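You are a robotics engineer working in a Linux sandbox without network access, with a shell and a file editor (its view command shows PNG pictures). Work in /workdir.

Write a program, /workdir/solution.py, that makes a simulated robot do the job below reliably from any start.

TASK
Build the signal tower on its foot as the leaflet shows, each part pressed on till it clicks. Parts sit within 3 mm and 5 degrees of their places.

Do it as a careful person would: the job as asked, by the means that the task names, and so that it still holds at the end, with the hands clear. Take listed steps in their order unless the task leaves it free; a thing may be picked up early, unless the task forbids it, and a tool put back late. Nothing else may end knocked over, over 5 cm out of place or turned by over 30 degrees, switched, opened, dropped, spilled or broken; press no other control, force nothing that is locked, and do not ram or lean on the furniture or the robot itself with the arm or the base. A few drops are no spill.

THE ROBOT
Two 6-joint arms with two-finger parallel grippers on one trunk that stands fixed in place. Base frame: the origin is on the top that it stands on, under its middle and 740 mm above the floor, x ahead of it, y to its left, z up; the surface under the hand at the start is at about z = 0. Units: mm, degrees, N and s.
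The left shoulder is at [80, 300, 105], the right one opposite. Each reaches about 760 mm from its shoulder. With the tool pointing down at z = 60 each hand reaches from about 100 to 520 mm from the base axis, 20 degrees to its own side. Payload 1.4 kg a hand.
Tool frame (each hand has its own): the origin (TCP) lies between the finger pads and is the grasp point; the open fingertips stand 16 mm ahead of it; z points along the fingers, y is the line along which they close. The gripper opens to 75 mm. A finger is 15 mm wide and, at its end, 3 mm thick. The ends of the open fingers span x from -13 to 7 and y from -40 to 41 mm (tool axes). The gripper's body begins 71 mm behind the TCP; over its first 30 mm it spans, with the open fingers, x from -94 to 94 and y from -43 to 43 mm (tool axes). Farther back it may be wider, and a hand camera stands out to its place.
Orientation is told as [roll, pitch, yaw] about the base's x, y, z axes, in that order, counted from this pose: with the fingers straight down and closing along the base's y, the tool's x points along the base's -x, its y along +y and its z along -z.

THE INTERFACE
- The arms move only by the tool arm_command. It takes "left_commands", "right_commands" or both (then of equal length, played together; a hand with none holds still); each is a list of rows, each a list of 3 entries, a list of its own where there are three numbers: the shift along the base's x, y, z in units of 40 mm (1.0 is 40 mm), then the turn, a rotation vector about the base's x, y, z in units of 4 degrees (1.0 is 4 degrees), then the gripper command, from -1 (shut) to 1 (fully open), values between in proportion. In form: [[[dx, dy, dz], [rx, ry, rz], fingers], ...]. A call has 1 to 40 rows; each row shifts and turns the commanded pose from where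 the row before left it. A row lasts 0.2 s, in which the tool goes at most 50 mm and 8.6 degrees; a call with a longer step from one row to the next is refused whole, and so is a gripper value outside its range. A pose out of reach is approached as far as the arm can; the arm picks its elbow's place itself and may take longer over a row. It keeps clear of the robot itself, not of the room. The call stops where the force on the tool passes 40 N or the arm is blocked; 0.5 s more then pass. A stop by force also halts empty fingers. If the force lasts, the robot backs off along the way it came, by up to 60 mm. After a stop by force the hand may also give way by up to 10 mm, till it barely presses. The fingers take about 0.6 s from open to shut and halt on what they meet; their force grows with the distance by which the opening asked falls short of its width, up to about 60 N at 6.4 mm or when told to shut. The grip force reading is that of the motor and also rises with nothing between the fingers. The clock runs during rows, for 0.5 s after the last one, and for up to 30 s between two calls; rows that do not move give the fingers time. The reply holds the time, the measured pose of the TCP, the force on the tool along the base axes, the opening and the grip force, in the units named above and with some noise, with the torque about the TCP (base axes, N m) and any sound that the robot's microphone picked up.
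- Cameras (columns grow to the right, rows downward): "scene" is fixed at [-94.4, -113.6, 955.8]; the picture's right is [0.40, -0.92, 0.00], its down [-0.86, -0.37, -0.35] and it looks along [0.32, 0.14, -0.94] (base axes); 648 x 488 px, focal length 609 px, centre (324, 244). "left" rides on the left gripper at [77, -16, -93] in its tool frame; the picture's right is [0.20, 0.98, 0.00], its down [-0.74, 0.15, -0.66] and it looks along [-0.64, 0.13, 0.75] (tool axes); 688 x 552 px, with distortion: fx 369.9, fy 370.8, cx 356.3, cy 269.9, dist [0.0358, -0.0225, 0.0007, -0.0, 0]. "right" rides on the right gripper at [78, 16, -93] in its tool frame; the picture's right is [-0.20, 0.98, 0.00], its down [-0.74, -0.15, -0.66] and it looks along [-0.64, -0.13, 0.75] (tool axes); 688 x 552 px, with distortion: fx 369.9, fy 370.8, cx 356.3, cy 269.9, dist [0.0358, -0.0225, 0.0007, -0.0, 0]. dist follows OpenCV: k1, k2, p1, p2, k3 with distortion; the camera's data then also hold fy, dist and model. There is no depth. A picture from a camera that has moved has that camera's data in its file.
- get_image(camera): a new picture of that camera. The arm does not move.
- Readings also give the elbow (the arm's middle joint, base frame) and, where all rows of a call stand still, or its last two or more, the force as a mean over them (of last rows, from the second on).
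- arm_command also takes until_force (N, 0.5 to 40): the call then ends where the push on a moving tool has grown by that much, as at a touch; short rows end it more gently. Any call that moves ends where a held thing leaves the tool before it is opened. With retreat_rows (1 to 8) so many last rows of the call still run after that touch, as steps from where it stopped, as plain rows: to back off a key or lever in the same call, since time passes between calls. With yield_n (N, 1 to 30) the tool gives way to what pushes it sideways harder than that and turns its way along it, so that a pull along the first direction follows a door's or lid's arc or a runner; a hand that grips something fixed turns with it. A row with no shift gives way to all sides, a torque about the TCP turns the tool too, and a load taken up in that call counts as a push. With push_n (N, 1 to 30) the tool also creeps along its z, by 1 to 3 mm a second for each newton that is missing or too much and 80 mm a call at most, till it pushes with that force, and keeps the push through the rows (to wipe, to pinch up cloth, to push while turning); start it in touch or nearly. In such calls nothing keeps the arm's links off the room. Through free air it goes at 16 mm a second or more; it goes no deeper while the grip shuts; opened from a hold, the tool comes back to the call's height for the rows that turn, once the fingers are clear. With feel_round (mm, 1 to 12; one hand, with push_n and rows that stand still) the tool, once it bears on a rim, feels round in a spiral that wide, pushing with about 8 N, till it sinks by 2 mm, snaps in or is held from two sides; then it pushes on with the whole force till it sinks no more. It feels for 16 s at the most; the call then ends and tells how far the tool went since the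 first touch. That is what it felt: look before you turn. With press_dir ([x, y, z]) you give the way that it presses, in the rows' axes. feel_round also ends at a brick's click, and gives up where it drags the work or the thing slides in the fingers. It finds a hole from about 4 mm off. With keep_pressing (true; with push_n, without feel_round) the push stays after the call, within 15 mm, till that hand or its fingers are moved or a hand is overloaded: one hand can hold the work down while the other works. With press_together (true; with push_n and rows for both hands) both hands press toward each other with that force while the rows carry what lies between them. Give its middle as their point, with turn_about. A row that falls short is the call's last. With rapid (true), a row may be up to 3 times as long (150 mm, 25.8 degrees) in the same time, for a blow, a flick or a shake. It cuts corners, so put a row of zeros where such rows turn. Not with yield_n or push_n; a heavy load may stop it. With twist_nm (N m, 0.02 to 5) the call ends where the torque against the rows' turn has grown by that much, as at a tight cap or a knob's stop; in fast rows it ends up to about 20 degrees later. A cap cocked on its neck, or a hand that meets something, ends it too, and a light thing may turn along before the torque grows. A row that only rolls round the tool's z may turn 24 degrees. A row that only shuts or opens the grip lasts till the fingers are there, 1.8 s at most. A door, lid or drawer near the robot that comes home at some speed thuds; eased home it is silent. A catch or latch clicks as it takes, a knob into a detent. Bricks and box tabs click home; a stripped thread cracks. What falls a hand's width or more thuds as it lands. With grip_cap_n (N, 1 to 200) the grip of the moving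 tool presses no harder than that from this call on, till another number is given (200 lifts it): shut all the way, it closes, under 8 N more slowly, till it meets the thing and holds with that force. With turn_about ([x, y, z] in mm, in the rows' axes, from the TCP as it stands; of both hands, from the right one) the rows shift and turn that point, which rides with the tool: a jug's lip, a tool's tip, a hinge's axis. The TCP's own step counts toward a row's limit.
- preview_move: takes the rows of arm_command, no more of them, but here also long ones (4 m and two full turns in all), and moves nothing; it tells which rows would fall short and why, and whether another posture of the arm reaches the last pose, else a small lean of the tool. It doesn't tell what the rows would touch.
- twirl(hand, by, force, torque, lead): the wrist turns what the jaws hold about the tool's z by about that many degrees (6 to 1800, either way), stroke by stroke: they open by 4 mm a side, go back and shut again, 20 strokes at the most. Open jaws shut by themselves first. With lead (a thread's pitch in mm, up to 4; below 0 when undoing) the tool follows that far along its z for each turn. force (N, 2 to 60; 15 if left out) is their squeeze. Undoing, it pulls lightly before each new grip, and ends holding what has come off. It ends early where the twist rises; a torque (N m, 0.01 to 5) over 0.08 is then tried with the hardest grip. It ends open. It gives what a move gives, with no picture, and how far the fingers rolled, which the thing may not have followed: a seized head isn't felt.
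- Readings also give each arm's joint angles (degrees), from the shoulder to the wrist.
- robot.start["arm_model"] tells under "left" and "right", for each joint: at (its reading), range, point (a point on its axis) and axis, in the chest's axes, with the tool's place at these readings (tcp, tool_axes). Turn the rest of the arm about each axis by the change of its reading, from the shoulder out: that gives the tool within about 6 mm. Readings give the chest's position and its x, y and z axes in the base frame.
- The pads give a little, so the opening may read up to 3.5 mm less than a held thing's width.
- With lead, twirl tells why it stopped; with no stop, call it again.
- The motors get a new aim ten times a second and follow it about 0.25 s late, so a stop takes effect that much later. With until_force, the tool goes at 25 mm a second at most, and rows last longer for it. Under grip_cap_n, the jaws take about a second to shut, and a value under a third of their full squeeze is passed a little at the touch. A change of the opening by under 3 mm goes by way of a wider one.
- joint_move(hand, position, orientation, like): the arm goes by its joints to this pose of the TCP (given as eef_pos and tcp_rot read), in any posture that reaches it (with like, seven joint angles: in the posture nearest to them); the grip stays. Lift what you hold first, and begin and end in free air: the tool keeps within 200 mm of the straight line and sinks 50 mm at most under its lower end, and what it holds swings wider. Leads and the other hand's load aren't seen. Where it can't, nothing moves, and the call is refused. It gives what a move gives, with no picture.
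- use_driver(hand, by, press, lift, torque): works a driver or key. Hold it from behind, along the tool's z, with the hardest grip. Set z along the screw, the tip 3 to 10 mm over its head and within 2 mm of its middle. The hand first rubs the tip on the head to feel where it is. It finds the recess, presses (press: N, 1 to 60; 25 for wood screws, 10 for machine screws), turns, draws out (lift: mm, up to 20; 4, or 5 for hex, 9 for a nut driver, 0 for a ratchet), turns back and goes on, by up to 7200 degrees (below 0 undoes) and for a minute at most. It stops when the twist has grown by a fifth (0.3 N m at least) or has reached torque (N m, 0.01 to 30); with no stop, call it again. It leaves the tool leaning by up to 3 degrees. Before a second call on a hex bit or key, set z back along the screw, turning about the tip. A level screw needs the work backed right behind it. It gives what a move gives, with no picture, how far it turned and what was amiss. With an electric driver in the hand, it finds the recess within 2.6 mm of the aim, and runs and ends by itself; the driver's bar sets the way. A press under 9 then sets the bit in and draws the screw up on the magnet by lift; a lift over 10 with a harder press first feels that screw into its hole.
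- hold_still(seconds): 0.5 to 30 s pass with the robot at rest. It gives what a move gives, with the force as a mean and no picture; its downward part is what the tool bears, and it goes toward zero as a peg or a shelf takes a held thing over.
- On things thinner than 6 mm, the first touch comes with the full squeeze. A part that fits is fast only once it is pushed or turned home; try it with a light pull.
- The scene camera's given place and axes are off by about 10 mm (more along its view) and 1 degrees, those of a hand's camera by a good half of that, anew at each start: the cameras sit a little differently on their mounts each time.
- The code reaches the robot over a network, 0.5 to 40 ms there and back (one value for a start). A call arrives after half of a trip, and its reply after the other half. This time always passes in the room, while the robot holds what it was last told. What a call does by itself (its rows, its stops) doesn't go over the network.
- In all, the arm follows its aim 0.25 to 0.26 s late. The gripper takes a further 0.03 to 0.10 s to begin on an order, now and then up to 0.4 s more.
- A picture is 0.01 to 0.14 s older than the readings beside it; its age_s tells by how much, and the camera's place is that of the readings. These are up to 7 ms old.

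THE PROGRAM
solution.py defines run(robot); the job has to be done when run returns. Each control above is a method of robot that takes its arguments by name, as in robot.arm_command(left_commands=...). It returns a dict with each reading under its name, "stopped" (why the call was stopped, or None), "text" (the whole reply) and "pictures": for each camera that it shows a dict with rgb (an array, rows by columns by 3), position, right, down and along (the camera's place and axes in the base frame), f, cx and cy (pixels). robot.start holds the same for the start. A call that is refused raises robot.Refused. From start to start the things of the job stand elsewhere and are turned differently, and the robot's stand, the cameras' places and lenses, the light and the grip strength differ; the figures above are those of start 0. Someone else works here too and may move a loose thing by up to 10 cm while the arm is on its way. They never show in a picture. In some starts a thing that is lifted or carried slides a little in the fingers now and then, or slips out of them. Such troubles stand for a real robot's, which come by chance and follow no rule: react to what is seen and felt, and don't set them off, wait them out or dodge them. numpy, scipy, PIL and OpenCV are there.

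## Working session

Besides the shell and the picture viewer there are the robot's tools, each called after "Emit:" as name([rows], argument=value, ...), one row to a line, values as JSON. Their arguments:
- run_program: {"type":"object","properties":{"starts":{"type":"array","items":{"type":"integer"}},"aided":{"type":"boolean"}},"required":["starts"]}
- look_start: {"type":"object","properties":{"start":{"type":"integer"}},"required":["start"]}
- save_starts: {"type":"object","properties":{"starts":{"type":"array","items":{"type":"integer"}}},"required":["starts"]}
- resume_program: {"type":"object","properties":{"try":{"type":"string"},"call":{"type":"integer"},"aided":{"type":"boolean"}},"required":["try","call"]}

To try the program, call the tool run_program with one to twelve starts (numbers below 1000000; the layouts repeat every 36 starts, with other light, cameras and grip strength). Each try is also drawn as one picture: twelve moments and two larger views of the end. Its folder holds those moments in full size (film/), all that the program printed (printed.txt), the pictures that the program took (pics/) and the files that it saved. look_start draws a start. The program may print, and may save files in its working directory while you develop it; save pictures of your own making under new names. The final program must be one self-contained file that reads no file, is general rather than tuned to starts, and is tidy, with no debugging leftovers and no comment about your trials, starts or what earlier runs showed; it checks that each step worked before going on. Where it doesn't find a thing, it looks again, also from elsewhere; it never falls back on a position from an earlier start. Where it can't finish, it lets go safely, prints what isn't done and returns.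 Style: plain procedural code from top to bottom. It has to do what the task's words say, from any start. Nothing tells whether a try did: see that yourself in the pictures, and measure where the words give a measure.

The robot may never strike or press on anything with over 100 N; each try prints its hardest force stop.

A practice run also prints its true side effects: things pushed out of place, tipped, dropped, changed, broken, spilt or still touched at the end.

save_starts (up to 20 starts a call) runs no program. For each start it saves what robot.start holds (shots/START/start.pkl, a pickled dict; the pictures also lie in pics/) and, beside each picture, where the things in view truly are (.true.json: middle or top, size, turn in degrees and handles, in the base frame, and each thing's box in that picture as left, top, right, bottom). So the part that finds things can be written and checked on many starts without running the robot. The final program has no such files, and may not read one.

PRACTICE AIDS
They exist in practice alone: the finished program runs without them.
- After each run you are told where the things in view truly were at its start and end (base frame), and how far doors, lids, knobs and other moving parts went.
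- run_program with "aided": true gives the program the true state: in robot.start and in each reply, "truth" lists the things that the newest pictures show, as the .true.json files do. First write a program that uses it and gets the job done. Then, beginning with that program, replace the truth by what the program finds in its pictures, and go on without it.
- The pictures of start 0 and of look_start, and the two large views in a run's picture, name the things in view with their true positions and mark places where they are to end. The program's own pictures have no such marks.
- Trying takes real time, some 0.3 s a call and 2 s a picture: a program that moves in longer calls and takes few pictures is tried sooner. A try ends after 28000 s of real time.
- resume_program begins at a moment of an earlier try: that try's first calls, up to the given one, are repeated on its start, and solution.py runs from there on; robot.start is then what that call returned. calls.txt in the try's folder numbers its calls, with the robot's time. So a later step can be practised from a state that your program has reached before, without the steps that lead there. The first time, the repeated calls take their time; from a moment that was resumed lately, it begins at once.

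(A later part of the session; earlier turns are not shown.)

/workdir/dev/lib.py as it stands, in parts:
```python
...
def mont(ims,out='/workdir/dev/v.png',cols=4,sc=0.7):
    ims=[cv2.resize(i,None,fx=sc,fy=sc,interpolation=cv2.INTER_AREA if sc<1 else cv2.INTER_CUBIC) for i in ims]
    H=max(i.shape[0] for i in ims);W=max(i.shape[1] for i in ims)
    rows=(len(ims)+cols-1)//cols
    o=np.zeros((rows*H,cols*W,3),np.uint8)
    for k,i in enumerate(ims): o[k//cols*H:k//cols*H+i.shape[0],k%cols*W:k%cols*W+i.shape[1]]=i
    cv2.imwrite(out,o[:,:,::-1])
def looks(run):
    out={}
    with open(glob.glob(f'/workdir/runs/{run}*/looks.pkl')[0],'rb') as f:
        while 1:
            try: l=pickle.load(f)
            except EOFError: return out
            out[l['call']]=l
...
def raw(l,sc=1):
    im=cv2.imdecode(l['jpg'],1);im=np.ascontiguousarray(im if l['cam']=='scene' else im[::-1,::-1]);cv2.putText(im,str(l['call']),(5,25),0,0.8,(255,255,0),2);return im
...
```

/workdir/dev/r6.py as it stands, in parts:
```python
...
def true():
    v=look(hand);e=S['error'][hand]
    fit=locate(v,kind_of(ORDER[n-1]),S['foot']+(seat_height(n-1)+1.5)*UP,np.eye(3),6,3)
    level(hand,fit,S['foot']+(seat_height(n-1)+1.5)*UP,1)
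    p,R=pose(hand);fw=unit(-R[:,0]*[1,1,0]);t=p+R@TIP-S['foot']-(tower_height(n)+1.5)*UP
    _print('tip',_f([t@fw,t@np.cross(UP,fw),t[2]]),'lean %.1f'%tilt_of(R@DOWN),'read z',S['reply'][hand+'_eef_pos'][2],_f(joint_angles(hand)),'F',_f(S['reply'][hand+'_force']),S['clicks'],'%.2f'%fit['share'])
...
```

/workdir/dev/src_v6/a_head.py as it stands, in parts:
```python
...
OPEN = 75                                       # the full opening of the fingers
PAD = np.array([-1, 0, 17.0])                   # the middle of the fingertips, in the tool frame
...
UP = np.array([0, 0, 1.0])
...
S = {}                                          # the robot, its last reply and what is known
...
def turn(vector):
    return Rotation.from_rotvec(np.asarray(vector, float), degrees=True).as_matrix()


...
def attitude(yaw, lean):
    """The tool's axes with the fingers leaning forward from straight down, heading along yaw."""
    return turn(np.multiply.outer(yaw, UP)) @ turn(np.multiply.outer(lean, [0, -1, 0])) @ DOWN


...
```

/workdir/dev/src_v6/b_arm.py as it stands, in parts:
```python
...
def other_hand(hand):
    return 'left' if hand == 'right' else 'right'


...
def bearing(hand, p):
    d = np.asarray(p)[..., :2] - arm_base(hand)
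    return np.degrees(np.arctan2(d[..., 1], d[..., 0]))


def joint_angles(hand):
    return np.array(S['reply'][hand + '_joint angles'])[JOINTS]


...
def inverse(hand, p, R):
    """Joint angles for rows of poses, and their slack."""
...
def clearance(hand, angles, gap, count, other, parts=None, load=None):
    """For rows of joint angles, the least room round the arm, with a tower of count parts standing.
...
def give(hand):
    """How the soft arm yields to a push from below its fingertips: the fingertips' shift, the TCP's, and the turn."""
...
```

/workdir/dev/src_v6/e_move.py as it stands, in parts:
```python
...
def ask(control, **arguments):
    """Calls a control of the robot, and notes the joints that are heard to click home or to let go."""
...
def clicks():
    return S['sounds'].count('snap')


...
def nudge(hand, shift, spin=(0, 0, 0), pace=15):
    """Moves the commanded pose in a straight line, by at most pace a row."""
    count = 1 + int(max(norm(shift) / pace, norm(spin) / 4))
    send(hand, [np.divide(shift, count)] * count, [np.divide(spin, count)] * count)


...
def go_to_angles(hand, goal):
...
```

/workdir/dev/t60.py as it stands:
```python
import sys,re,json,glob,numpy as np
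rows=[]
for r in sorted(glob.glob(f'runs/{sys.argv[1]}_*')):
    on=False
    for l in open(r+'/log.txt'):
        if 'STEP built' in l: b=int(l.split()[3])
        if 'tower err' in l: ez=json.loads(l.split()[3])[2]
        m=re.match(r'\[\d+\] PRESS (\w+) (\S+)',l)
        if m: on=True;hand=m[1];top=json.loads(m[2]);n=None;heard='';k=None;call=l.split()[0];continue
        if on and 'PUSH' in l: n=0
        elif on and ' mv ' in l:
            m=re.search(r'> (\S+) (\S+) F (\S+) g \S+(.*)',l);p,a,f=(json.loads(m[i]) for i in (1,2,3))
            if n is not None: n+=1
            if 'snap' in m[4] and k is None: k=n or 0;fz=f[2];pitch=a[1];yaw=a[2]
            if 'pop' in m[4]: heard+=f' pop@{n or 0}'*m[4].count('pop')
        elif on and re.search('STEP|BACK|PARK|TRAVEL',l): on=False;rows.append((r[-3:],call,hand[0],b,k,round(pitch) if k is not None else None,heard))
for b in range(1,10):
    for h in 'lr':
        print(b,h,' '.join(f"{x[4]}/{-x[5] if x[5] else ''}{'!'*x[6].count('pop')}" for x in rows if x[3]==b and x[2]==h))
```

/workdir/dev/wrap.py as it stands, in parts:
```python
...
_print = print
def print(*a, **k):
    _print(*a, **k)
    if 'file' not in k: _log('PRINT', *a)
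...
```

```bash
cd /workdir && python3 dev/t60.py 047; python3 dev/t60.py 042; for r in runs/047_*; do echo == $r; n=$(grep -n "PRESS" $r/log.txt | tail -1 | cut -d: -f1); awk -v n=$n 'NR>=n && NR<n+22' $r/log.txt | awk '/STEP|BACK|PARK/{exit} {print}' | cut -c1-150; done | head -220
```

```text
1 l 1/22 2/20 2/19 2/14 4/19
1 r 1/20 1/22 3/22 3/20 1/20 1/19 2/21
2 l 1/22 1/16
2 r 2/12 2/21 1/22 2/3 2/21 1/22 1/21 1/10 1/21 1/21
3 l 1/23 2/24 2/25 1/21 1/22 1/15
3 r 2/21 1/22 1/21 1/20 2/21 1/10
4 l 0/24 2/26 2/26 2/23 2/20 1/18 2/-15 2/18
4 r 2/22 1/23 1/20 1/12
5 l 3/32 3/26 4/34 0/24 0/30
5 r 1/21 2/21 2/33 1/23 2/34 0/25 1/11
6 l 2/27 2/25 1/23 1/16 2/33 3/29
6 r 1/22 2/25 0/12 2/21 2/21 2/25
7 l 1/36 3/33 3/31 2/39
7 r 2/33 1/31 2/25 1/28 2/30 3/34 2/32 3/30
8 l 
8 r 2/31 2/19 2/20 3/31 2/32 2/32 2/26 3/35 2/29 2/35 3/20! 3/36
9 l 8/30!!! 10/36! 10/38!
9 r 11/36!!! 6/24! 7/31! 10/37!!! 8/31! 10/35 10/41! 11/36 11/35!
1 l 2/20 1/17 1/21 1/21 0/11 0/19 1/10
1 r 1/30 1/22 0/26 1/22
2 l 1/17 1/22 1/20
2 r 1/21 0/-21 2/20 1/11 1/21 1/8 1/19
3 l 0/20 1/16 0/21 0/28 0/38! 0/22 0/20
3 r 1/22 0/21 0/18
4 l 0/20 1/28! 0/22 0/32! 1/22 0/20
4 r 0/23 0/10 0/26 0/19
5 l 0/21 1/30
5 r 0/21 1/21 0/24 1/25 1/21 1/21 1/18 0/9
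6 l 0/32! 0/31! 2/32 1/28 0/21 1/25
6 r 0/20 0/21 0/18 0/19
7 l 0/38!! 2/36 0/20 3/32
7 r 1/27 1/25 2/36 2/36! 0/21 1/17
8 l 2/31 1/26 3/36
8 r 1/22 2/28 0/31 1/26 1/20 1/23 1/24
9 l 11/34 2/36 5/25!! 6/30
9 r 6/30 9/33 10/35! 5/24 5/24 5/23
== runs/047_start219
[341] PRESS right [279.9,-85.1,224.1]
[342]    mv r 1 [-0.1,1.1,-3.6] > [278.3,-77.7,250.9] [0.8,-38.3,43.4] F [0.9,1.2,1.5] g 0.0
[343]    mv r 2 [0.0,0.0,-3.4] > [278.1,-77.4,247.8] [0.8,-38.3,43.5] F [1.7,2.2,1.8] g 0.0
[343] PUSH right 26 8
[344]    mv r 2 [-1.8,-1.9,-1.9] > [277.4,-78.7,247.1] [1.0,-37.9,43.4] F [-0.7,-0.5,-1.8] g 0.0
[345]    mv r 2 [-1.8,-1.9,-1.9] > [276.1,-78.8,246.7] [0.9,-37.7,43.5] F [-1.5,0.0,-1.0] g 0.0
[346]    mv r 2 [-1.8,-1.9,-1.9] > [275.6,-78.6,246.4] [0.8,-37.7,43.7] F [-0.8,-0.7,0.3] g 0.0
[347]    mv r 2 [-1.8,-1.9,-1.9] > [276.1,-79.2,246.1] [1.0,-37.7,43.5] F [0.9,1.9,5.1] g 0.0
[348]    mv r 2 [-1.8,-1.9,-1.9] > [276.2,-79.7,246.0] [1.0,-37.5,43.3] F [-0.2,0.1,4.5] g 0.0
[349]    mv r 2 [-1.8,-1.9,-1.9] > [275.0,-79.0,245.7] [0.9,-37.4,43.7] F [0.1,-0.2,4.8] g 0.0
[350]    mv r 2 [-1.8,-1.9,-1.9] > [275.2,-79.2,245.4] [1.0,-37.3,43.4] F [0.3,-0.3,8.7] g 0.0
[351]    mv r 2 [-1.8,-1.9,-1.9] > [275.1,-79.4,245.2] [1.0,-37.2,43.4] F [0.9,0.8,9.1] g 0.0
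[352]    mv r 2 [-1.8,-1.9,-1.9] > [274.6,-79.1,244.7] [0.9,-37.1,43.6] F [-0.5,-0.5,6.9] g 0.0
[353]    mv r 2 [-1.8,-1.9,-1.9] > [275.1,-80.0,244.4] [1.0,-37.0,43.4] F [0.3,0.7,11.8] g 0.0
[354]    mv r 2 [-1.8,-1.9,-1.9] > [274.4,-80.7,243.2] [1.0,-36.5,43.4] F [0.2,-1.5,8.4] g 0.0 heard: snap, pop, pop, pop
[354] PRINT [354] heard: snap, pop, pop, pop
[355]    mv r 18 [20.3,20.7,19.3] > [276.6,-77.8,247.3] [1.1,-38.0,43.3] F [0.3,0.9,0.5] g 0.0 heard: snap
[356]    mv r 4 [0.0,0.0,12.0] > [277.7,-76.1,260.8] [1.1,-38.8,43.4] F [-2.1,-0.7,-2.2] g 0.0
== runs/047_start225
[345] PRESS right [281.3,-131.0,222.1]
[346]    mv r 2 [0.2,-0.4,-4.1] > [279.4,-129.6,246.0] [2.8,-25.1,36.3] F [2.6,1.2,2.1] g 0.0
[347]    mv r 1 [1.1,0.9,0.1] > [279.7,-129.4,245.7] [2.8,-25.1,36.3] F [1.4,0.3,1.1] g 0.0
[348]    mv r 1 [0.9,0.7,0.3] > [280.2,-128.6,246.3] [2.8,-25.2,36.4] F [-1.3,-0.9,-2.1] g 0.0
[349]    mv r 2 [0.0,0.0,-3.6] > [280.5,-127.1,242.6] [2.9,-25.2,36.4] F [0.8,0.5,1.7] g 0.0
[349] PUSH right 26 8
[350]    mv r 3 [-2.8,-2.5,-1.9] > [280.4,-128.3,242.2] [2.9,-25.2,36.3] F [1.1,1.7,2.6] g 0.0
[351]    mv r 3 [-2.8,-2.5,-1.9] > [279.9,-128.0,241.8] [2.7,-25.1,36.5] F [-0.4,-1.1,1.3] g 0.0
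[352]    mv r 3 [-2.8,-2.5,-1.9] > [279.9,-128.9,241.7] [2.8,-24.7,36.2] F [1.8,0.3,5.5] g 0.0
[353]    mv r 3 [-2.8,-2.5,-1.9] > [279.4,-130.1,241.1] [2.8,-24.6,36.1] F [-1.0,0.1,6.9] g 0.0 heard: pop
[353] PRINT [353] heard: pop
[354]    mv r 3 [-2.8,-2.5,-1.9] > [278.9,-129.4,240.8] [2.6,-24.4,36.4] F [0.6,1.3,11.2] g 0.0
[355]    mv r 3 [-2.8,-2.5,-1.9] > [277.3,-131.2,239.2] [2.5,-23.5,36.3] F [-0.7,0.1,10.8] g 0.0 heard: snap
[356]    mv r 13 [17.1,15.0,10.0] > [280.0,-127.1,242.5] [2.9,-25.0,36.3] F [1.6,0.5,1.4] g 0.0
[357]    mv r 4 [0.0,0.0,12.0] > [281.2,-125.9,255.7] [2.9,-25.8,36.4] F [-1.2,-0.7,-2.2] g 0.0
== runs/047_start227
[350] PRESS right [231.7,-129.7,223.5]
[351]    mv r 1 [0.3,0.8,-3.1] > [232.7,-125.0,250.4] [-2.5,-32.4,45.2] F [0.2,0.6,1.6] g 0.0
[352]    mv r 2 [0.0,0.0,-3.2] > [232.4,-125.6,247.6] [-2.5,-32.4,45.1] F [-0.1,0.1,1.7] g 0.0
[352] PUSH right 26 8
[353]    mv r 2 [-2.4,-2.3,-1.9] > [231.4,-126.1,246.8] [-2.4,-32.4,45.2] F [1.1,0.8,2.9] g 0.0
[354]    mv r 2 [-2.4,-2.3,-1.9] > [231.5,-126.3,246.3] [-2.3,-32.2,45.1] F [-1.5,-0.2,0.8] g 0.0
[355]    mv r 2 [-2.4,-2.3,-1.9] > [231.1,-126.6,246.1] [-2.1,-32.2,44.9] F [0.7,1.4,6.1] g 0.0
[356]    mv r 2 [-2.4,-2.3,-1.9] > [230.8,-127.0,246.0] [-2.1,-31.8,45.0] F [1.1,1.6,5.9] g 0.0
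[357]    mv r 2 [-2.4,-2.3,-1.9] > [229.8,-127.3,245.4] [-2.1,-31.9,45.0] F [0.7,0.1,7.7] g 0.0 heard: pop
[357] PRINT [357] heard: pop
[358]    mv r 2 [-2.4,-2.3,-1.9] > [228.8,-127.8,245.0] [-2.0,-31.3,45.0] F [0.4,0.5,9.4] g 0.0
[359]    mv r 2 [-2.4,-2.3,-1.9] > [227.6,-128.4,244.0] [-2.0,-31.2,45.1] F [0.1,-0.3,9.5] g 0.0 heard: snap
[360]    mv r 14 [16.9,16.2,11.8] > [231.9,-124.7,245.4] [-2.4,-32.5,45.3] F [-0.7,-0.9,-0.7] g 0.0
[361]    mv r 4 [0.0,0.0,12.0] > [233.2,-123.4,258.2] [-2.4,-32.8,45.3] F [-1.0,-1.8,-2.9] g 0.0
== runs/047_start230
[332] PRESS left [230.9,-29.6,223.3]
[333]    mv l 1 [1.8,-0.0,-2.6] > [234.6,-33.2,251.1] [1.1,-31.6,-64.1] F [0.4,-2.7,2.0] g 0.0
[334]    mv l 2 [0.0,0.0,-3.6] > [234.1,-33.2,247.1] [1.1,-31.5,-64.1] F [0.0,-3.3,2.5] g 0.0
[334] PUSH left 26 8
[335]    mv l 2 [-1.4,2.6,-1.9] > [233.3,-31.6,247.0] [1.0,-31.2,-64.1] F [1.2,-2.3,3.7] g 0.0
[336]    mv l 2 [-1.4,2.6,-1.9] > [232.8,-30.6,246.4] [1.0,-31.0,-64.1] F [0.6,-2.2,5.0] g 0.0
[337]    mv l 2 [-1.4,2.6,-1.9] > [231.9,-29.9,246.3] [1.0,-30.6,-64.2] F [0.5,-0.5,3.6] g 0.0
[338]    mv l 2 [-1.4,2.6,-1.9] > [231.8,-29.8,245.8] [1.0,-30.7,-64.2] F [0.7,0.1,4.6] g 0.0
[339]    mv l 2 [-1.4,2.6,-1.9] > [231.9,-29.0,245.4] [1.0,-30.6,-64.1] F [0.1,-0.6,9.2] g 0.0
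[340]    mv l 2 [-1.4,2.6,-1.9] > [232.2,-29.1,244.9] [0.9,-30.7,-64.1] F [0.3,-2.9,11.5] g 0.0
[341]    mv l 2 [-1.4,2.6,-1.9] > [231.7,-28.6,244.9] [0.9,-30.2,-64.1] F [-2.1,1.3,6.4] g 0.0
[342]    mv l 2 [-1.4,2.6,-1.9] > [231.1,-27.2,243.2] [0.8,-29.9,-64.1] F [-0.4,0.2,9.3] g 0.0 heard: snap, pop, pop, pop
[342] PRINT [342] heard: snap, pop, pop, pop
[343]    mv l 14 [11.0,-20.7,13.8] > [233.8,-33.2,246.5] [0.9,-31.4,-64.1] F [-0.4,1.7,-2.8] g 0.0 heard: snap
[344]    mv l 4 [0.0,0.0,12.0] > [234.7,-34.5,258.8] [0.9,-31.9,-64.1] F [-0.3,2.4,-2.8] g 0.0
== runs/047_start231
[327] PRESS right [281.3,-25.1,223.1]
[328]    mv r 2 [0.6,0.0,-4.9] > [274.1,-26.3,251.9] [5.4,-37.8,48.4] F [0.4,1.4,1.6] g 0.0
[329]    mv r 1 [0.3,1.0,1.1] > [274.1,-25.3,254.1] [5.4,-38.1,48.4] F [-1.0,-2.1,-1.7] g 0.0
[330]    mv r 3 [0.0,0.0,-4.2] > [274.2,-25.4,249.7] [5.4,-37.8,48.4] F [1.3,1.7,2.3] g 0.0
[330] PUSH right 26 8
[331]    mv r 2 [-1.5,-2.1,-1.9] > [274.0,-24.9,249.1] [5.4,-37.9,48.5] F [-0.9,-2.0,-2.1] g 0.0
[332]    mv r 2 [-1.5,-2.1,-1.9] > [273.6,-25.6,248.8] [5.4,-37.6,48.5] F [-1.7,-2.1,-0.8] g 0.0
[333]    mv r 2 [-1.5,-2.1,-1.9] > [273.8,-26.5,248.5] [5.4,-37.8,48.4] F [-1.5,-1.1,0.8] g 0.0
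[334]    mv r 2 [-1.5,-2.1,-1.9] > [273.7,-26.1,248.1] [5.3,-37.5,48.5] F [-1.1,-1.6,0.9] g 0.0
[335]    mv r 2 [-1.5,-2.1,-1.9] > [273.6,-26.7,248.1] [5.3,-37.5,48.4] F [-1.3,-1.0,3.5] g 0.0
[336]    mv r 2 [-1.5,-2.1,-1.9] > [274.3,-26.2,247.5] [5.3,-37.4,48.4] F [0.1,-1.2,4.9] g 0.0
[337]    mv r 2 [-1.5,-2.1,-1.9] > [273.6,-27.0,247.6] [5.3,-37.6,48.4] F [0.4,0.9,9.0] g 0.0
[338]    mv r 2 [-1.5,-2.1,-1.9] > [273.6,-26.9,247.2] [5.3,-37.2,48.4] F [-1.0,0.8,7.3] g 0.0
[339]    mv r 2 [-1.5,-2.1,-1.9] > [272.9,-26.7,246.5] [5.3,-37.3,48.5] F [-1.1,0.2,9.0] g 0.0
[340]    mv r 2 [-1.5,-2.1,-1.9] > [272.8,-27.8,245.2] [5.3,-37.1,48.5] F [0.5,0.0,10.9] g 0.0 heard: snap, pop, pop, pop
[340] PRINT [340] heard: snap, pop, pop, pop
[341]    mv r 16 [14.8,20.5,17.5] > [275.0,-24.2,248.3] [5.5,-38.2,48.5] F [-0.1,-1.2,-1.9] g 0.0 heard: snap, snap
[341] PRINT [341] heard: snap, snap
[342]    mv r 4 [0.0,0.0,12.0] > [274.8,-23.3,260.3] [5.4,-38.3,48.6] F [-0.9,-2.0,-2.2] g 0.0
== runs/047_start232
[374] PRESS left [281.5,-37.9,223.8]
[375]    mv l 2 [-0.3,-0.2,-5.2] > [277.1,-35.7,252.1] [-2.7,-36.1,-55.6] F [1.2,-1.4,2.3] g 0.0
[376]    mv l 1 [0.4,-0.2,1.4] > [278.2,-36.4,254.8] [-2.7,-36.6,-55.5] F [-1.9,0.8,-2.7] g 0.0
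[377]    mv l 3 [0.0,0.0,-4.2] > [278.2,-36.9,250.3] [-2.7,-36.7,-55.6] F [0.1,0.9,1.5] g 0.0
[377] PUSH left 26 8
[378]    mv l 2 [-1.3,2.1,-1.9] > [278.6,-36.0,250.1] [-2.8,-36.9,-55.4] F [0.1,-1.7,3.1] g 0.0
[379]    mv l 2 [-1.3,2.1,-1.9] > [278.0,-36.0,249.8] [-2.8,-36.8,-55.5] F [1.7,-1.2,5.9] g 0.0
[380]    mv l 2 [-1.3,2.1,-1.9] > [277.6,-35.0,249.7] [-2.9,-36.6,-55.4] F [-0.1,0.2,2.4] g 0.0
[381]    mv l 2 [-1.3,2.1,-1.9] > [276.6,-35.1,249.5] [-2.8,-36.5,-55.6] F [1.6,-2.2,5.0] g 0.0
[382]    mv l 2 [-1.3,2.1,-1.9] > [277.5,-34.5,249.0] [-2.8,-36.7,-55.4] F [1.6,-2.4,8.6] g 0.0
[383]    mv l 2 [-1.3,2.1,-1.9] > [275.9,-34.8,248.6] [-2.7,-36.1,-55.6] F [-0.4,1.6,4.0] g 0.0 heard: pop
[383] PRINT [383] heard: pop
[384]    mv l 2 [-1.3,2.1,-1.9] > [277.3,-33.9,248.3] [-2.8,-36.4,-55.4] F [0.3,-1.4,5.9] g 0.0
[385]    mv l 2 [-1.3,2.1,-1.9] > [275.8,-34.4,247.7] [-2.7,-36.5,-55.7] F [1.2,-1.0,10.6] g 0.0
[386]    mv l 2 [-1.3,2.1,-1.9] > [275.7,-32.9,247.4] [-2.7,-36.1,-55.5] F [-1.5,0.8,8.0] g 0.0
[387]    mv l 2 [-1.3,2.1,-1.9] > [276.8,-32.9,246.0] [-2.7,-35.8,-55.4] F [-2.0,-0.2,10.1] g 0.0 heard: snap
[388]    mv l 16 [13.0,-21.3,17.5] > [278.5,-36.0,249.0] [-3.0,-37.2,-55.3] F [-1.1,1.9,-2.2] g 0.0
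[389]    mv l 4 [0.0,0.0,12.0] > [277.5,-35.7,259.3] [-2.9,-36.8,-55.4] F [-0.8,2.9,-3.0] g 0.0
== runs/047_start234
[364] PRESS right [180.5,-25.1,223.5]
[365]    mv r 1 [0.7,1.2,-2.6] > [176.9,-20.0,253.5] [-0.2,-33.2,65.5] F [-1.3,-1.0,-1.3] g 0.0
[366]    mv r 2 [0.0,0.0,-3.1] > [176.4,-19.7,250.6] [-0.2,-32.9,65.6] F [1.1,1.9,3.0] g 0.0
[366] PUSH right 26 8
[367]    mv r 2 [-1.2,-2.9,-1.9] > [176.3,-21.3,249.7] [-0.1,-32.6,65.5] F [-0.8,-1.4,-2.1] g 0.0
[368]    mv r 2 [-1.2,-2.9,-1.9] > [175.0,-21.4,249.4] [-0.3,-32.5,65.7] F [1.7,2.4,4.9] g 0.0
[369]    mv r 2 [-1.2,-2.9,-1.9] > [175.7,-21.9,249.0] [0.0,-32.3,65.5] F [-1.6,-1.2,0.8] g 0.0
[370]    mv r 2 [-1.2,-2.9,-1.9] > [175.2,-22.3,248.8] [-0.1,-32.3,65.6] F [0.8,2.0,6.1] g 0.0
[371]    mv r 2 [-1.2,-2.9,-1.9] > [174.5,-21.9,248.2] [-0.2,-32.2,65.8] F [-0.1,0.0,5.3] g 0.0
[372]    mv r 2 [-1.2,-2.9,-1.9] > [174.3,-22.5,248.0] [-0.2,-32.1,65.8] F [1.2,1.7,11.0] g 0.0 heard: pop
[372] PRINT [372] heard: pop
[373]    mv r 2 [-1.2,-2.9,-1.9] > [174.9,-23.6,247.5] [0.0,-31.9,65.6] F [-0.6,-0.7,8.8] g 0.0
[374]    mv r 2 [-1.2,-2.9,-1.9] > [174.6,-24.7,246.2] [0.0,-31.4,65.6] F [0.1,-0.8,10.1] g 0.0 heard: snap
[375]    mv r 15 [9.7,22.8,13.7] > [176.0,-19.6,248.2] [-0.2,-32.8,65.8] F [0.1,0.2,-0.1] g 0.0
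[376]    mv r 4 [0.0,0.0,12.0] > [176.7,-18.7,260.6] [-0.2,-33.0,65.8] F [-0.4,-1.9,-3.9] g 0.0
== runs/047_start235
[322] PRESS left [282.3,-36.7,222.9]
[323]    mv l 2 [1.5,-0.9,-4.5] > [273.1,-44.9,257.3] [1.9,-39.5,-57.5] F [0.9,-1.3,1.8] g 0.0
[324]    mv l 2 [0.0,0.0,-2.6] > [273.5,-46.4,254.5] [2.0,-39.6,-57.6] F [1.4,-3.0,3.9] g 0.0
[324] PUSH left 26 8
[325]    mv l 2 [-1.3,2.0,-1.9] > [273.0,-45.2,254.1] [1.9,-39.5,-57.6] F [-1.6,2.5,-2.0] g 0.0
[326]    mv l 2 [-1.3,2.0,-1.9] > [273.3,-44.8,253.9] [1.9,-39.5,-57.5] F [1.2,-2.1,3.3] g 0.0
[327]    mv l 2 [-1.3,2.0,-1.9] > [273.0,-44.5,253.4] [2.0,-39.3,-57.7] F [-2.3,1.7,-0.3] g 0.0
[328]    mv l 2 [-1.3,2.0,-1.9] > [272.4,-44.4,253.5] [2.0,-39.1,-57.8] F [-0.8,1.7,1.4] g 0.0
[329]    mv l 2 [-1.3,2.0,-1.9] > [272.6,-44.3,253.1] [1.8,-38.9,-57.7] F [-3.0,2.0,0.9] g 0.0
[330]    mv l 2 [-1.3,2.0,-1.9] > [272.3,-44.2,252.5] [1.8,-39.0,-57.7] F [-0.3,0.9,4.1] g 0.0
[331]    mv l 2 [-1.3,2.0,-1.9] > [271.6,-44.2,252.6] [1.8,-39.1,-57.8] F [0.7,-1.7,8.5] g 0.0
[332]    mv l 2 [-1.3,2.0,-1.9] > [271.0,-43.5,251.8] [1.7,-38.6,-57.7] F [-1.4,1.6,5.4] g 0.0 heard: pop
[332] PRINT [332] heard: pop
[333]    mv l 2 [-1.3,2.0,-1.9] > [271.7,-44.2,251.7] [1.7,-38.9,-57.7] F [0.0,-3.0,11.1] g 0.0
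[334]    mv l 2 [-1.3,2.0,-1.9] > [270.7,-44.1,250.2] [1.6,-38.5,-57.7] F [0.2,0.1,10.9] g 0.0 heard: snap
[335]    mv l 15 [12.7,-19.6,17.6] > [274.0,-46.1,253.6] [1.9,-39.6,-57.8] F [-2.3,2.0,-3.7] g 0.0
[336]    mv l 4 [0.0,0.0,12.0] > [273.0,-46.7,265.2] [1.9,-39.6,-57.9] F [-0.4,2.7,-3.1] g 0.0
== runs/047_start237
[294] PRESS right [285.5,-29.3,223.6]
[295]    mv r 2 [1.6,1.0,-3.6] > [281.1,-33.5,244.0] [0.6,-36.2,49.9] F [-0.3,-1.1,-0.2] g 0.0
[296]    mv r 1 [0.9,0.6,0.8] > [281.7,-32.2,245.6] [0.6,-36.5,49.9] F [-1.5,-1.2,-2.4] g 0.0
[297]    mv r 3 [0.0,0.0,-4.0] > [282.2,-32.3,241.4] [0.6,-36.3,49.8] F [0.4,1.6,3.1] g 0.0
[297] PUSH right 26 8
[298]    mv r 2 [-1.7,-2.0,-1.9] > [281.6,-31.7,241.2] [0.6,-36.3,50.0] F [1.1,1.6,4.9] g 0.0
[299]    mv r 2 [-1.7,-2.0,-1.9] > [281.7,-32.9,240.8] [0.6,-36.0,49.9] F [-1.3,-0.4,0.9] g 0.0
[300]    mv r 2 [-1.7,-2.0,-1.9] > [281.5,-33.0,240.6] [0.5,-35.9,49.9] F [1.4,0.2,3.6] g 0.0
[301]    mv r 2 [-1.7,-2.0,-1.9] > [281.6,-33.0,240.3] [0.6,-36.0,49.9] F [-0.3,0.8,4.6] g 0.0
[302]    mv r 2 [-1.7,-2.0,-1.9] > [280.9,-33.5,240.2] [0.7,-35.7,49.9] F [-1.0,-0.2,1.9] g 0.0
[303]    mv r 2 [-1.7,-2.0,-1.9] > [280.8,-33.5,239.9] [0.6,-35.7,50.0] F [1.3,1.3,7.2] g 0.0
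[304]    mv r 2 [-1.7,-2.0,-1.9] > [280.9,-34.1,239.4] [0.6,-35.7,49.9] F [-0.8,0.3,7.1] g 0.0
[305]    mv r 2 [-1.7,-2.0,-1.9] > [280.9,-34.3,239.2] [0.6,-35.6,50.0] F [0.7,0.9,10.0] g 0.0
[306]    mv r 2 [-1.7,-2.0,-1.9] > [280.9,-34.2,238.8] [0.6,-35.3,50.0] F [-1.3,-1.2,8.9] g 0.0
[307]    mv r 2 [-1.7,-2.0,-1.9] > [281.2,-35.0,237.6] [0.6,-35.1,49.8] F [0.8,1.2,11.6] g 0.0 heard: snap
[308]    mv r 16 [16.9,20.5,17.4] > [282.2,-31.3,240.2] [0.7,-36.1,49.9] F [1.3,0.5,1.3] g 0.0
[309]    mv r 4 [0.0,0.0,12.0] > [283.4,-29.6,252.6] [0.7,-36.6,49.9] F [-2.0,-0.9,-1.7] g 0.0
== runs/047_start240
[432] PRESS right [278.4,85.9,222.5]
[433]    mv r 2 [1.2,0.9,-5.7] > [268.7,83.7,261.2] [1.1,-40.8,61.9] F [1.4,3.1,1.4] g 0.0
[434]    mv r 2 [1.3,0.6,0.5] > [270.0,84.1,262.9] [1.1,-41.1,61.8] F [-0.5,-3.1,-2.8] g 0.0
[435]    mv r 3 [0.0,0.0,-4.4] > [270.8,85.0,258.5] [1.1,-41.1,61.8] F [1.3,3.6,4.2] g 0.0
[435] PUSH right 26 8
[436]    mv r 2 [-1.0,-1.9,-1.9] > [270.6,84.7,258.0] [1.1,-41.6,61.8] F [0.5,1.4,3.5] g 0.0
[437]    mv r 2 [-1.0,-1.9,-1.9] > [269.4,85.0,257.7] [1.1,-41.3,61.9] F [1.0,3.6,5.3] g 0.0
[438]    mv r 2 [-1.0,-1.9,-1.9] > [269.4,84.5,257.4] [1.1,-41.3,61.9] F [1.5,3.3,6.0] g 0.0
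[439]    mv r 2 [-1.0,-1.9,-1.9] > [270.0,85.0,257.1] [1.1,-41.2,61.8] F [0.6,1.6,6.2] g 0.0
[440]    mv r 2 [-1.0,-1.9,-1.9] > [269.9,84.7,256.8] [1.2,-41.2,61.8] F [0.4,-0.5,5.7] g 0.0
[441]    mv r 2 [-1.0,-1.9,-1.9] > [269.6,84.3,256.4] [1.2,-41.1,61.8] F [-2.0,-2.2,3.8] g 0.0
[442]    mv r 2 [-1.0,-1.9,-1.9] > [268.4,84.4,256.3] [1.2,-40.8,61.9] F [-0.4,-0.5,5.6] g 0.0
[443]    mv r 2 [-1.0,-1.9,-1.9] > [268.9,84.0,256.1] [1.2,-40.9,61.7] F [1.2,1.2,9.0] g 0.0
[444]    mv r 2 [-1.0,-1.9,-1.9] > [269.3,83.1,255.7] [1.4,-40.6,61.6] F [-1.2,-1.4,5.2] g 0.0
[445]    mv r 2 [-1.0,-1.9,-1.9] > [269.2,83.7,254.4] [1.4,-40.9,61.6] F [1.6,1.9,11.8] g 0.0 heard: snap
[446]    mv r 14 [10.2,19.1,17.6] > [270.5,86.1,257.1] [1.3,-41.6,61.9] F [1.3,1.6,3.8] g 0.0 heard: pop
[446] PRINT [446] heard: pop
[447]    mv r 4 [0.0,0.0,12.0] > [270.5,85.2,268.9] [1.3,-41.6,61.8] F [-1.6,-2.5,-3.4] g 0.0
== runs/047_start247
[299] PRESS right [287.1,-124.5,222.5]
[300]    mv r 2 [0.4,1.5,-4.1] > [277.5,-126.8,249.0] [1.7,-38.1,36.6] F [1.9,0.1,2.0] g 0.0
[301]    mv r 2 [0.0,0.0,-3.2] > [277.3,-126.0,246.3] [1.6,-38.1,36.7] F [1.9,0.0,2.3] g 0.0
[301] PUSH right 26 8
[302]    mv r 2 [-2.1,-1.7,-1.9] > [276.5,-127.3,245.1] [1.7,-37.6,36.6] F [-0.6,0.0,-0.4] g 0.0
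[303]    mv r 2 [-2.1,-1.7,-1.9] > [276.2,-128.2,245.0] [1.7,-37.6,36.5] F [0.4,1.4,3.0] g 0.0
[304]    mv r 2 [-2.1,-1.7,-1.9] > [275.8,-127.9,244.6] [1.7,-37.5,36.6] F [-0.4,0.5,3.4] g 0.0
[305]    mv r 2 [-2.1,-1.7,-1.9] > [275.7,-128.0,244.5] [1.7,-37.3,36.5] F [-0.5,-1.6,0.8] g 0.0
[306]    mv r 2 [-2.1,-1.7,-1.9] > [275.0,-127.9,244.3] [1.7,-37.3,36.7] F [1.0,1.0,5.4] g 0.0
[307]    mv r 2 [-2.1,-1.7,-1.9] > [274.8,-128.4,244.2] [1.7,-37.2,36.6] F [0.8,0.3,6.0] g 0.0
[308]    mv r 2 [-2.1,-1.7,-1.9] > [274.5,-127.8,243.8] [1.5,-36.9,36.8] F [0.1,-0.1,4.5] g 0.0
[309]    mv r 2 [-2.1,-1.7,-1.9] > [274.8,-127.8,243.3] [1.5,-36.9,36.8] F [0.3,-0.9,6.6] g 0.0
[310]    mv r 2 [-2.1,-1.7,-1.9] > [274.4,-128.1,242.9] [1.5,-36.9,36.8] F [-0.4,-0.9,8.9] g 0.0
[311]    mv r 2 [-2.1,-1.7,-1.9] > [274.2,-128.5,242.5] [1.5,-36.7,36.8] F [0.0,-0.5,10.1] g 0.0
[312]    mv r 2 [-2.1,-1.7,-1.9] > [274.2,-128.4,241.2] [1.6,-36.2,36.8] F [-1.5,-1.1,9.4] g 0.0 heard: snap
[313]    mv r 18 [22.9,18.5,19.3] > [278.4,-125.6,245.8] [1.6,-38.1,36.7] F [1.3,0.6,2.7] g 0.0
[314]    mv r 4 [0.0,0.0,12.0] > [279.8,-125.2,258.8] [1.6,-38.7,36.6] F [-1.4,-1.1,-2.9] g 0.0
== runs/047_start249
[320] PRESS right [231.4,-29.3,223.5]
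[321]    mv r 2 [0.1,0.4,-5.3] > [226.5,-30.3,246.8] [2.2,-36.4,56.5] F [0.6,0.9,2.2] g 0.0
[322]    mv r 1 [0.2,0.8,1.0] > [226.0,-29.2,248.0] [2.2,-36.6,56.6] F [-0.5,-1.1,-1.5] g 0.0
[323]    mv r 2 [0.0,0.0,-3.3] > [225.4,-28.4,244.3] [2.2,-36.5,56.7] F [0.7,1.4,2.8] g 0.0
[323] PUSH right 26 8
[324]    mv r 2 [-1.4,-2.3,-1.9] > [224.3,-29.6,244.2] [2.3,-36.9,56.6] F [2.0,1.3,3.5] g 0.0
[325]    mv r 2 [-1.4,-2.3,-1.9] > [224.7,-30.2,243.9] [2.3,-36.6,56.5] F [1.2,1.9,5.2] g 0.0
[326]    mv r 2 [-1.4,-2.3,-1.9] > [224.7,-30.6,243.9] [2.3,-36.3,56.5] F [-0.1,-0.6,-0.7] g 0.0
[327]    mv r 2 [-1.4,-2.3,-1.9] > [224.4,-31.2,243.6] [2.2,-36.3,56.5] F [-1.1,-0.9,0.1] g 0.0
[328]    mv r 2 [-1.4,-2.3,-1.9] > [224.0,-31.2,243.2] [2.4,-36.3,56.3] F [0.2,2.1,5.8] g 0.0
[329]    mv r 2 [-1.4,-2.3,-1.9] > [223.6,-32.5,243.0] [2.3,-35.8,56.2] F [-0.8,-0.9,3.6] g 0.0 heard: pop
[329] PRINT [329] heard: pop
[330]    mv r 2 [-1.4,-2.3,-1.9] > [223.7,-34.1,242.8] [2.3,-35.8,56.1] F [0.3,0.8,9.6] g 0.0
[331]    mv r 2 [-1.4,-2.3,-1.9] > [224.7,-32.8,242.1] [2.3,-35.8,56.1] F [-0.9,0.2,6.7] g 0.0
[332]    mv r 2 [-1.4,-2.3,-1.9] > [223.5,-32.9,241.9] [2.2,-35.6,56.3] F [-0.7,-0.8,6.7] g 0.0
[333]    mv r 2 [-1.4,-2.3,-1.9] > [223.1,-34.3,241.6] [2.1,-35.3,56.3] F [-0.6,-0.4,8.0] g 0.0
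[334]    mv r 2 [-1.4,-2.3,-1.9] > [222.1,-36.3,240.5] [2.2,-35.0,56.3] F [-0.4,-0.4,9.6] g 0.0 heard: snap
[335]    mv r 18 [15.2,25.8,19.3] > [223.6,-31.5,244.5] [2.1,-36.9,56.3] F [-1.1,-1.1,-2.2] g 0.0
[336]    mv r 4 [0.0,0.0,12.0] > [225.0,-29.6,257.4] [2.1,-37.3,56.3] F [-0.1,-1.9,-1.4] g 0.0
```

```bash
cd /workdir && ls dev | tr '\n' ' '; cat dev/build.py dev/lib.py; grep -h "pic .* (" runs/*/log.txt | tail -3; python3 -c "
import json,glob
f=sorted(glob.glob('shots/0/pics/*scene*.true.json'))
print(open(f[0]).read()[:900])"; ls runs | tail -20
```

```text
NOTES.md V.pkl base.py build.py dims.py e1.py e2.py e3.py e4.py e5.py ed.py exp_common.py fing.py fing2.py kin.py layouts.pkl lg lib.py mont.py mounts.pkl o0.txt o1.txt p0.txt p1.txt presses.py probe2.pkl r1.py r10.py r11.py r12.py r2.py r20.py r21.py r22.py r23.py r24.py r3.py r4.py r5.py r6.py r7.py r8.py r9.py rT.py rows.pkl sheet.py sheet0.png sheet1.png sheet2.png sheet3.png show.py slides.py src_v1 src_v2 src_v3 src_v4 src_v5 src_v6 t1.py t10.py t2.py t20.py t21.py t22.py t23.py t24.py t25.py t26.py t27.py t28.py t29.py t3.py t30.py t31.py t32.py t33.py t34.py t35.py t36.py t37.py t38.py t39.py t4.py t40.py t41.py t5.py t50.py t51.py t52.py t53.py t54.py t55.py t56.py t6.py t60.py t61.py t62.py t63.py t7.py t8.py t9.py terms.py tplan.py v.png vis.py wrap.py """build.py [final] | build.py resume TRY CALL CODEFILE"""
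import sys,glob,pickle
src=''.join(open(f).read() for f in sorted(glob.glob('/workdir/src/[a-z]_*.py')))
if sys.argv[1:]!=['final']:
    if sys.argv[1:2]==['resume']:
        c=int(sys.argv[3]);st=pickle.load(open(sys.argv[2]+'/cps.pkl','rb'))[c]
        src+=f"\nRESUME={st!r}\nRESUME_CALL={c}\nRESUME_CODE={open(sys.argv[4]).read()!r}\n"
    else: src+="\nRESUME=None\n"
    src+=open('/workdir/dev/wrap.py').read()
compile(src,'s','exec');open('/workdir/solution.py','w').write(src)
import glob,pickle,json,numpy as np,cv2,sys,time
src=''.join(open(f).read() for f in sorted(glob.glob('/workdir/src/[a-z]_*.py')))
exec(compile(src,'sol','exec'),globals())
STARTS=sorted(int(f.split('/')[-2]) for f in glob.glob('/workdir/shots/*/start.pkl'))
def load(s):
    st=pickle.load(open(f'/workdir/shots/{s}/start.pkl','rb'));S.clear();S['reply']=st;S['model']=st['arm_model'];S['error']=dict.fromkeys(HANDS,(np.zeros(3),np.eye(3)));return st
def truth(s,cam='scene'):
    return json.load(open(f'/workdir/shots/{s}/pics/000_{cam}.true.json'))['things']
def short(n):
    return {'black terminal base':'black base','white top cap':'white cap'}.get(n,n.replace(' unit',''))
def mont(ims,out='/workdir/dev/v.png',cols=4,sc=0.7):
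    ims=[cv2.resize(i,None,fx=sc,fy=sc,interpolation=cv2.INTER_AREA if sc<1 else cv2.INTER_CUBIC) for i in ims]
    H=max(i.shape[0] for i in ims);W=max(i.shape[1] for i in ims)
    rows=(len(ims)+cols-1)//cols
    o=np.zeros((rows*H,cols*W,3),np.uint8)
    for k,i in enumerate(ims): o[k//cols*H:k//cols*H+i.shape[0],k%cols*W:k%cols*W+i.shape[1]]=i
    cv2.imwrite(out,o[:,:,::-1])
def looks(run):
    out={}
    with open(glob.glob(f'/workdir/runs/{run}*/looks.pkl')[0],'rb') as f:
        while 1:
            try: l=pickle.load(f)
            except EOFError: return out
            out[l['call']]=l
def restore(l):
    S.clear();S.update(pickle.loads(l['S']));S['reply']=l['reply'];S.setdefault('foot yaw',0);pic=dict(l['pic'],rgb=cv2.imdecode(l['jpg'],1))
    v=view_of(pic);v['rgb']=pic['rgb']
    return dict(v,p=v['p']+S['scene shift']) if l['cam']=='scene' else on_hand(v,l['cam'])
def draw(v,items,sc=2.5,half=120,txt=''):
    """items: (view,shape,fit)"""
    D=[]
    for w,sh,f in items:
        P,uv,n=placed(w,sh,f['p'],f['R']);off,g=nearest_edges(w,uv,n,1.5);D.append((uv,(np.abs(off)<.9)&(g>.025)))
    U=np.vstack([d[0] for d in D]);c=((U.min(0)+U.max(0))/2).round()
    M=np.array([[-sc,0,sc*(c[0]+half)],[0,-sc,sc*(c[1]+half)]],float)
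    im=cv2.warpAffine((255*(v['rgb']/255.)**0.7).astype(np.uint8),M,(int(2*half*sc),int(2*half*sc)),flags=cv2.INTER_CUBIC)
    for uv,ok in D:
        for u,o in zip(uv@M[:,:2].T+M[:,2],ok): cv2.circle(im,(int(u[0]*8),int(u[1]*8)),8,(0,255,255) if o else (255,0,255),-1,cv2.LINE_AA,3)
    cv2.putText(im,txt,(5,20),0,.6,(255,255,0),2)
    return im
def raw(l,sc=1):
    im=cv2.imdecode(l['jpg'],1);im=np.ascontiguousarray(im if l['cam']=='scene' else im[::-1,::-1]);cv2.putText(im,str(l['call']),(5,25),0,0.8,(255,255,0),2);return im
def at_call(run,call):
    """state at a checkpoint, with joint angles from the logged poses"""
    import re
    d=glob.glob(f'/workdir/runs/{run}*')[0];L=looks(run);l=L[max(c for c in L if c<=call)]
    cps=pickle.load(open(d+'/cps.pkl','rb'));S.clear();S.update(pickle.loads(cps[max(c for c in cps if c<=call)]));S['reply']=dict(l['reply'])
    for ln in open(d+'/log.txt'):
        m=re.match(r'\[(\d+)\]\s+mv (\w) \d+ \S+ > (\S+) (\S+) F \S+ g (\S+)',ln)
        if m and int(m[1])<=call:
            h={'l':'left','r':'right'}[m[2]];S['reply'].update({h+'_eef_pos':eval(m[3]),h+'_tcp_rot':eval(m[4]),h+'_finger_gap':float(m[5])})
    for h in HANDS:
        p,R=pose(h);a,s=inverse(h,p[None],R[None]);j=np.zeros(7);j[JOINTS]=a[0];S['reply'][h+'_joint angles']=j
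[285]    pic right ('red lamp ', [280.0, 70.0, 159.0], 140.0, 0) ('red lens', [280.0, 70.0, 171.0], 153.0, 0)
[287]    pic right ('red lamp ', [280.0, 70.0, 159.0], 140.0, 0) ('red lens', [280.0, 70.0, 171.0], 153.0, 0)
[291]    pic right ('red lamp ', [280.0, 70.0, 159.0], 140.0, 0) ('red lens', [280.0, 70.0, 171.0], 153.0, 0)
{"time_s": 0.0, "things": [{"name": "black terminal base", "centre": [314.0, 103.0, 15.0], "size": [50.0, 50.0, 29.0], "yaw": 6.0, "tilt": 0, "foot_top_z": [0.0, 29.0], "box": [274, 167, 303, 199]}, {"name": "green lamp unit", "centre": [34.0, -101.0, 19.0], "size": [50.0, 50.0, 38.0], "yaw": -60.0, "tilt": 0, "foot_top_z": [0.0, 38.0], "box": [322, 363, 354, 396]}, {"name": "green lens", "centre": [271.0, 300.0, 19.0], "size": [50.0, 50.0, 37.0], "yaw": -11.0, "tilt": 0, "foot_top_z": [0.0, 37.0], "box": [160, 146, 192, 180]}, {"name": "yellow lamp unit", "centre": [98.0, 41.0, 19.0], "size": [50.0, 50.0, 38.0], "yaw": 122.0, "tilt": 0, "foot_top_z": [0.0, 38.0], "box": [255, 293, 286, 325]}, {"name": "yellow lens", "centre": [270.0, 189.0, 19.0], "size": [50.0, 50.0, 37.0], "yaw": 150.0, "tilt": 0, "foot_top_z": [0.0, 37.0], "box": [217, 168, 249, 203]}, {"name": "red lamp unit", "cent
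042_start205
042_start206
042_start214
042_start215
043_start205
044_start205
045_start215
046_start215
047_start219
047_start225
047_start227
047_start230
047_start231
047_start232
047_start234
047_start235
047_start237
047_start240
047_start247
047_start249
```

```bash
cd /workdir && cat > dev/r25.py <<'EOF'
hand=S['hand'];o=other_hand(hand)
b=bearing(o,S['foot'])
best=None
for d in (150,170,190):
  for lean in (35,30,25):
    for z in (150,130):
      R=attitude(b,lean);tip=S['foot']-turn(b*UP)[:,0]*d+z*UP
      a,s=inverse(o,(tip-R@PAD)[None],R[None])
      c=clearance(o,a,OPEN,9,joint_angles(hand))[0]
      if best is None and s[0]>2 and c>10: best=a[0]
go_to_angles(o,best)
S['robot'].hold_still(seconds=1)
(_, shift, spin) = give(hand)
_print('give',shift,spin)
def pics():
    for c in ('scene',o,hand): ask('get_image',camera=c)
pics()
for k in range(8):
    nudge(hand,-2*shift,-2*spin,2);pics()
    _print(k,S['reply'][hand+'_joint angles'],S['reply'][hand+'_force'],S['reply'][hand+'_moment'],S['sounds'][8:])
    if clicks()>8: break
nudge(hand,2*(k+1)*shift,2*(k+1)*spin,2);pics()
EOF
python3 dev/build.py resume runs/047_start225 349 dev/r25.py
```

```text
(no output)
```

Emit:
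resume_program(try="047_start225", call=349, aided=true)

```text
start 225: the program ran to its end; ended at 403 s after 33 calls; force stops 0; side effects: none; picture: runs/048_start225/film.png
truly, at the start (base frame, mm): black terminal base middle [149.0, 4.0, 15.0], turned 36.0 degrees; green lamp unit middle [293.0, 50.0, 19.0], turned -110.0 degrees; green lens middle [399.0, 150.0, 19.0], turned -166.0 degrees; yellow lamp unit middle [263.0, 209.0, 19.0], turned 149.0 degrees; yellow lens middle [255.0, -479.0, 19.0], turned 158.0 degrees; red lamp unit middle [262.0, -237.0, 19.0], turned 29.0 degrees; red lens middle [318.0, -329.0, 19.0], turned 131.0 degrees; grey buzzer middle [146.0, -209.0, 14.0], turned -79.0 degrees; white top cap middle [202.0, 99.0, 9.0], turned 148.0 degrees; orange finger pin middle [320.0, 305.0, 24.0], turned -90.0 degrees; orange finger pin middle [320.0, 345.0, 24.0], turned -90.0 degrees; orange finger pin middle [320.0, 385.0, 24.0], turned -90.0 degrees; orange finger pin middle [320.0, 425.0, 24.0], turned -90.0 degrees; leaflet middle [567.0, -177.0, 133.0], turned -93.0 degrees; leaflet middle [549.0, 570.0, 133.0], turned -90.0 degrees
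truly, at the end (base frame, mm): black terminal base middle [280.0, -130.0, 41.0], turned -16.0 degrees; green lamp unit middle [280.0, -130.0, 69.0], turned -129.0 degrees; green lens middle [280.0, -130.0, 81.0], turned 139.0 degrees; yellow lamp unit middle [280.0, -130.0, 113.0], turned 95.0 degrees; yellow lens middle [280.0, -130.0, 125.0], turned -124.0 degrees; red lamp unit middle [280.0, -130.0, 158.0], turned 5.0 degrees; red lens middle [280.0, -130.0, 169.0], turned 180.0 degrees; grey buzzer middle [280.0, -130.0, 196.0], turned -73.0 degrees; white top cap middle [280.0, -130.0, 213.0], turned 115.0 degrees; leaflet middle [567.0, -177.0, 133.0], turned -93.0 degrees; orange finger pin middle [320.0, 305.0, 24.0], turned -90.0 degrees; orange finger pin middle [320.0, 345.0, 24.0], turned -90.0 degrees; orange finger pin middle [320.0, 385.0, 24.0], turned -90.0 degrees
give [1.4218843  1.24907655 0.95607976] [ 0.36982597 -0.41267413  0.01097928]
0 [36.2, -6.3, 0.0, 84.0, 77.2, 87.1, 0.0] [0.3, 0.7, 1.2] [0.01, -0.04, 0.01] []
1 [36.1, -6.3, 0.0, 84.1, 77.3, 87.1, -0.1] [0.0, 1.3, 5.1] [-0.02, 0.01, 0.02] []
2 [36.3, -6.3, 0.0, 84.0, 77.5, 87.1, -0.1] [0.9, 0.1, 4.4] [-0.01, -0.02, 0.02] []
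3 [36.3, -6.3, 0.0, 84.1, 77.5, 87.3, -0.1] [-0.2, 0.0, 5.6] [0.01, -0.02, 0.01] []
[371] heard: pop
4 [36.4, -6.3, 0.0, 84.1, 77.9, 87.3, 0.0] [1.5, 1.0, 11.5] [-0.03, 0.0, 0.03] ['pop']
5 [36.1, -6.0, 0.0, 84.0, 78.5, 87.4, -0.1] [-1.2, 0.2, 11.2] [-0.05, -0.02, -0.05] ['pop', 'snap']
END built 9 snaps 9 pops 1 calls 382 pics 24 real 38 cpu 1
```

```bash
cd /workdir && cat > dev/t70.py <<'EOF'
exec(open('/workdir/dev/lib.py').read())
L=looks('048');ks=sorted(L);print([(k,L[k]['cam']) for k in ks])
mont([raw(L[k]) for k in ks[:3]+ks[15:18]],cols=3,sc=0.9)
EOF
python3 dev/t70.py
```

```text
[(352, 'scene'), (353, 'left'), (354, 'right'), (356, 'scene'), (357, 'left'), (358, 'right'), (360, 'scene'), (361, 'left'), (362, 'right'), (364, 'scene'), (365, 'left'), (366, 'right'), (368, 'scene'), (369, 'left'), (370, 'right'), (372, 'scene'), (373, 'left'), (374, 'right'), (376, 'scene'), (377, 'left'), (378, 'right'), (380, 'scene'), (381, 'left'), (382, 'right')]
```

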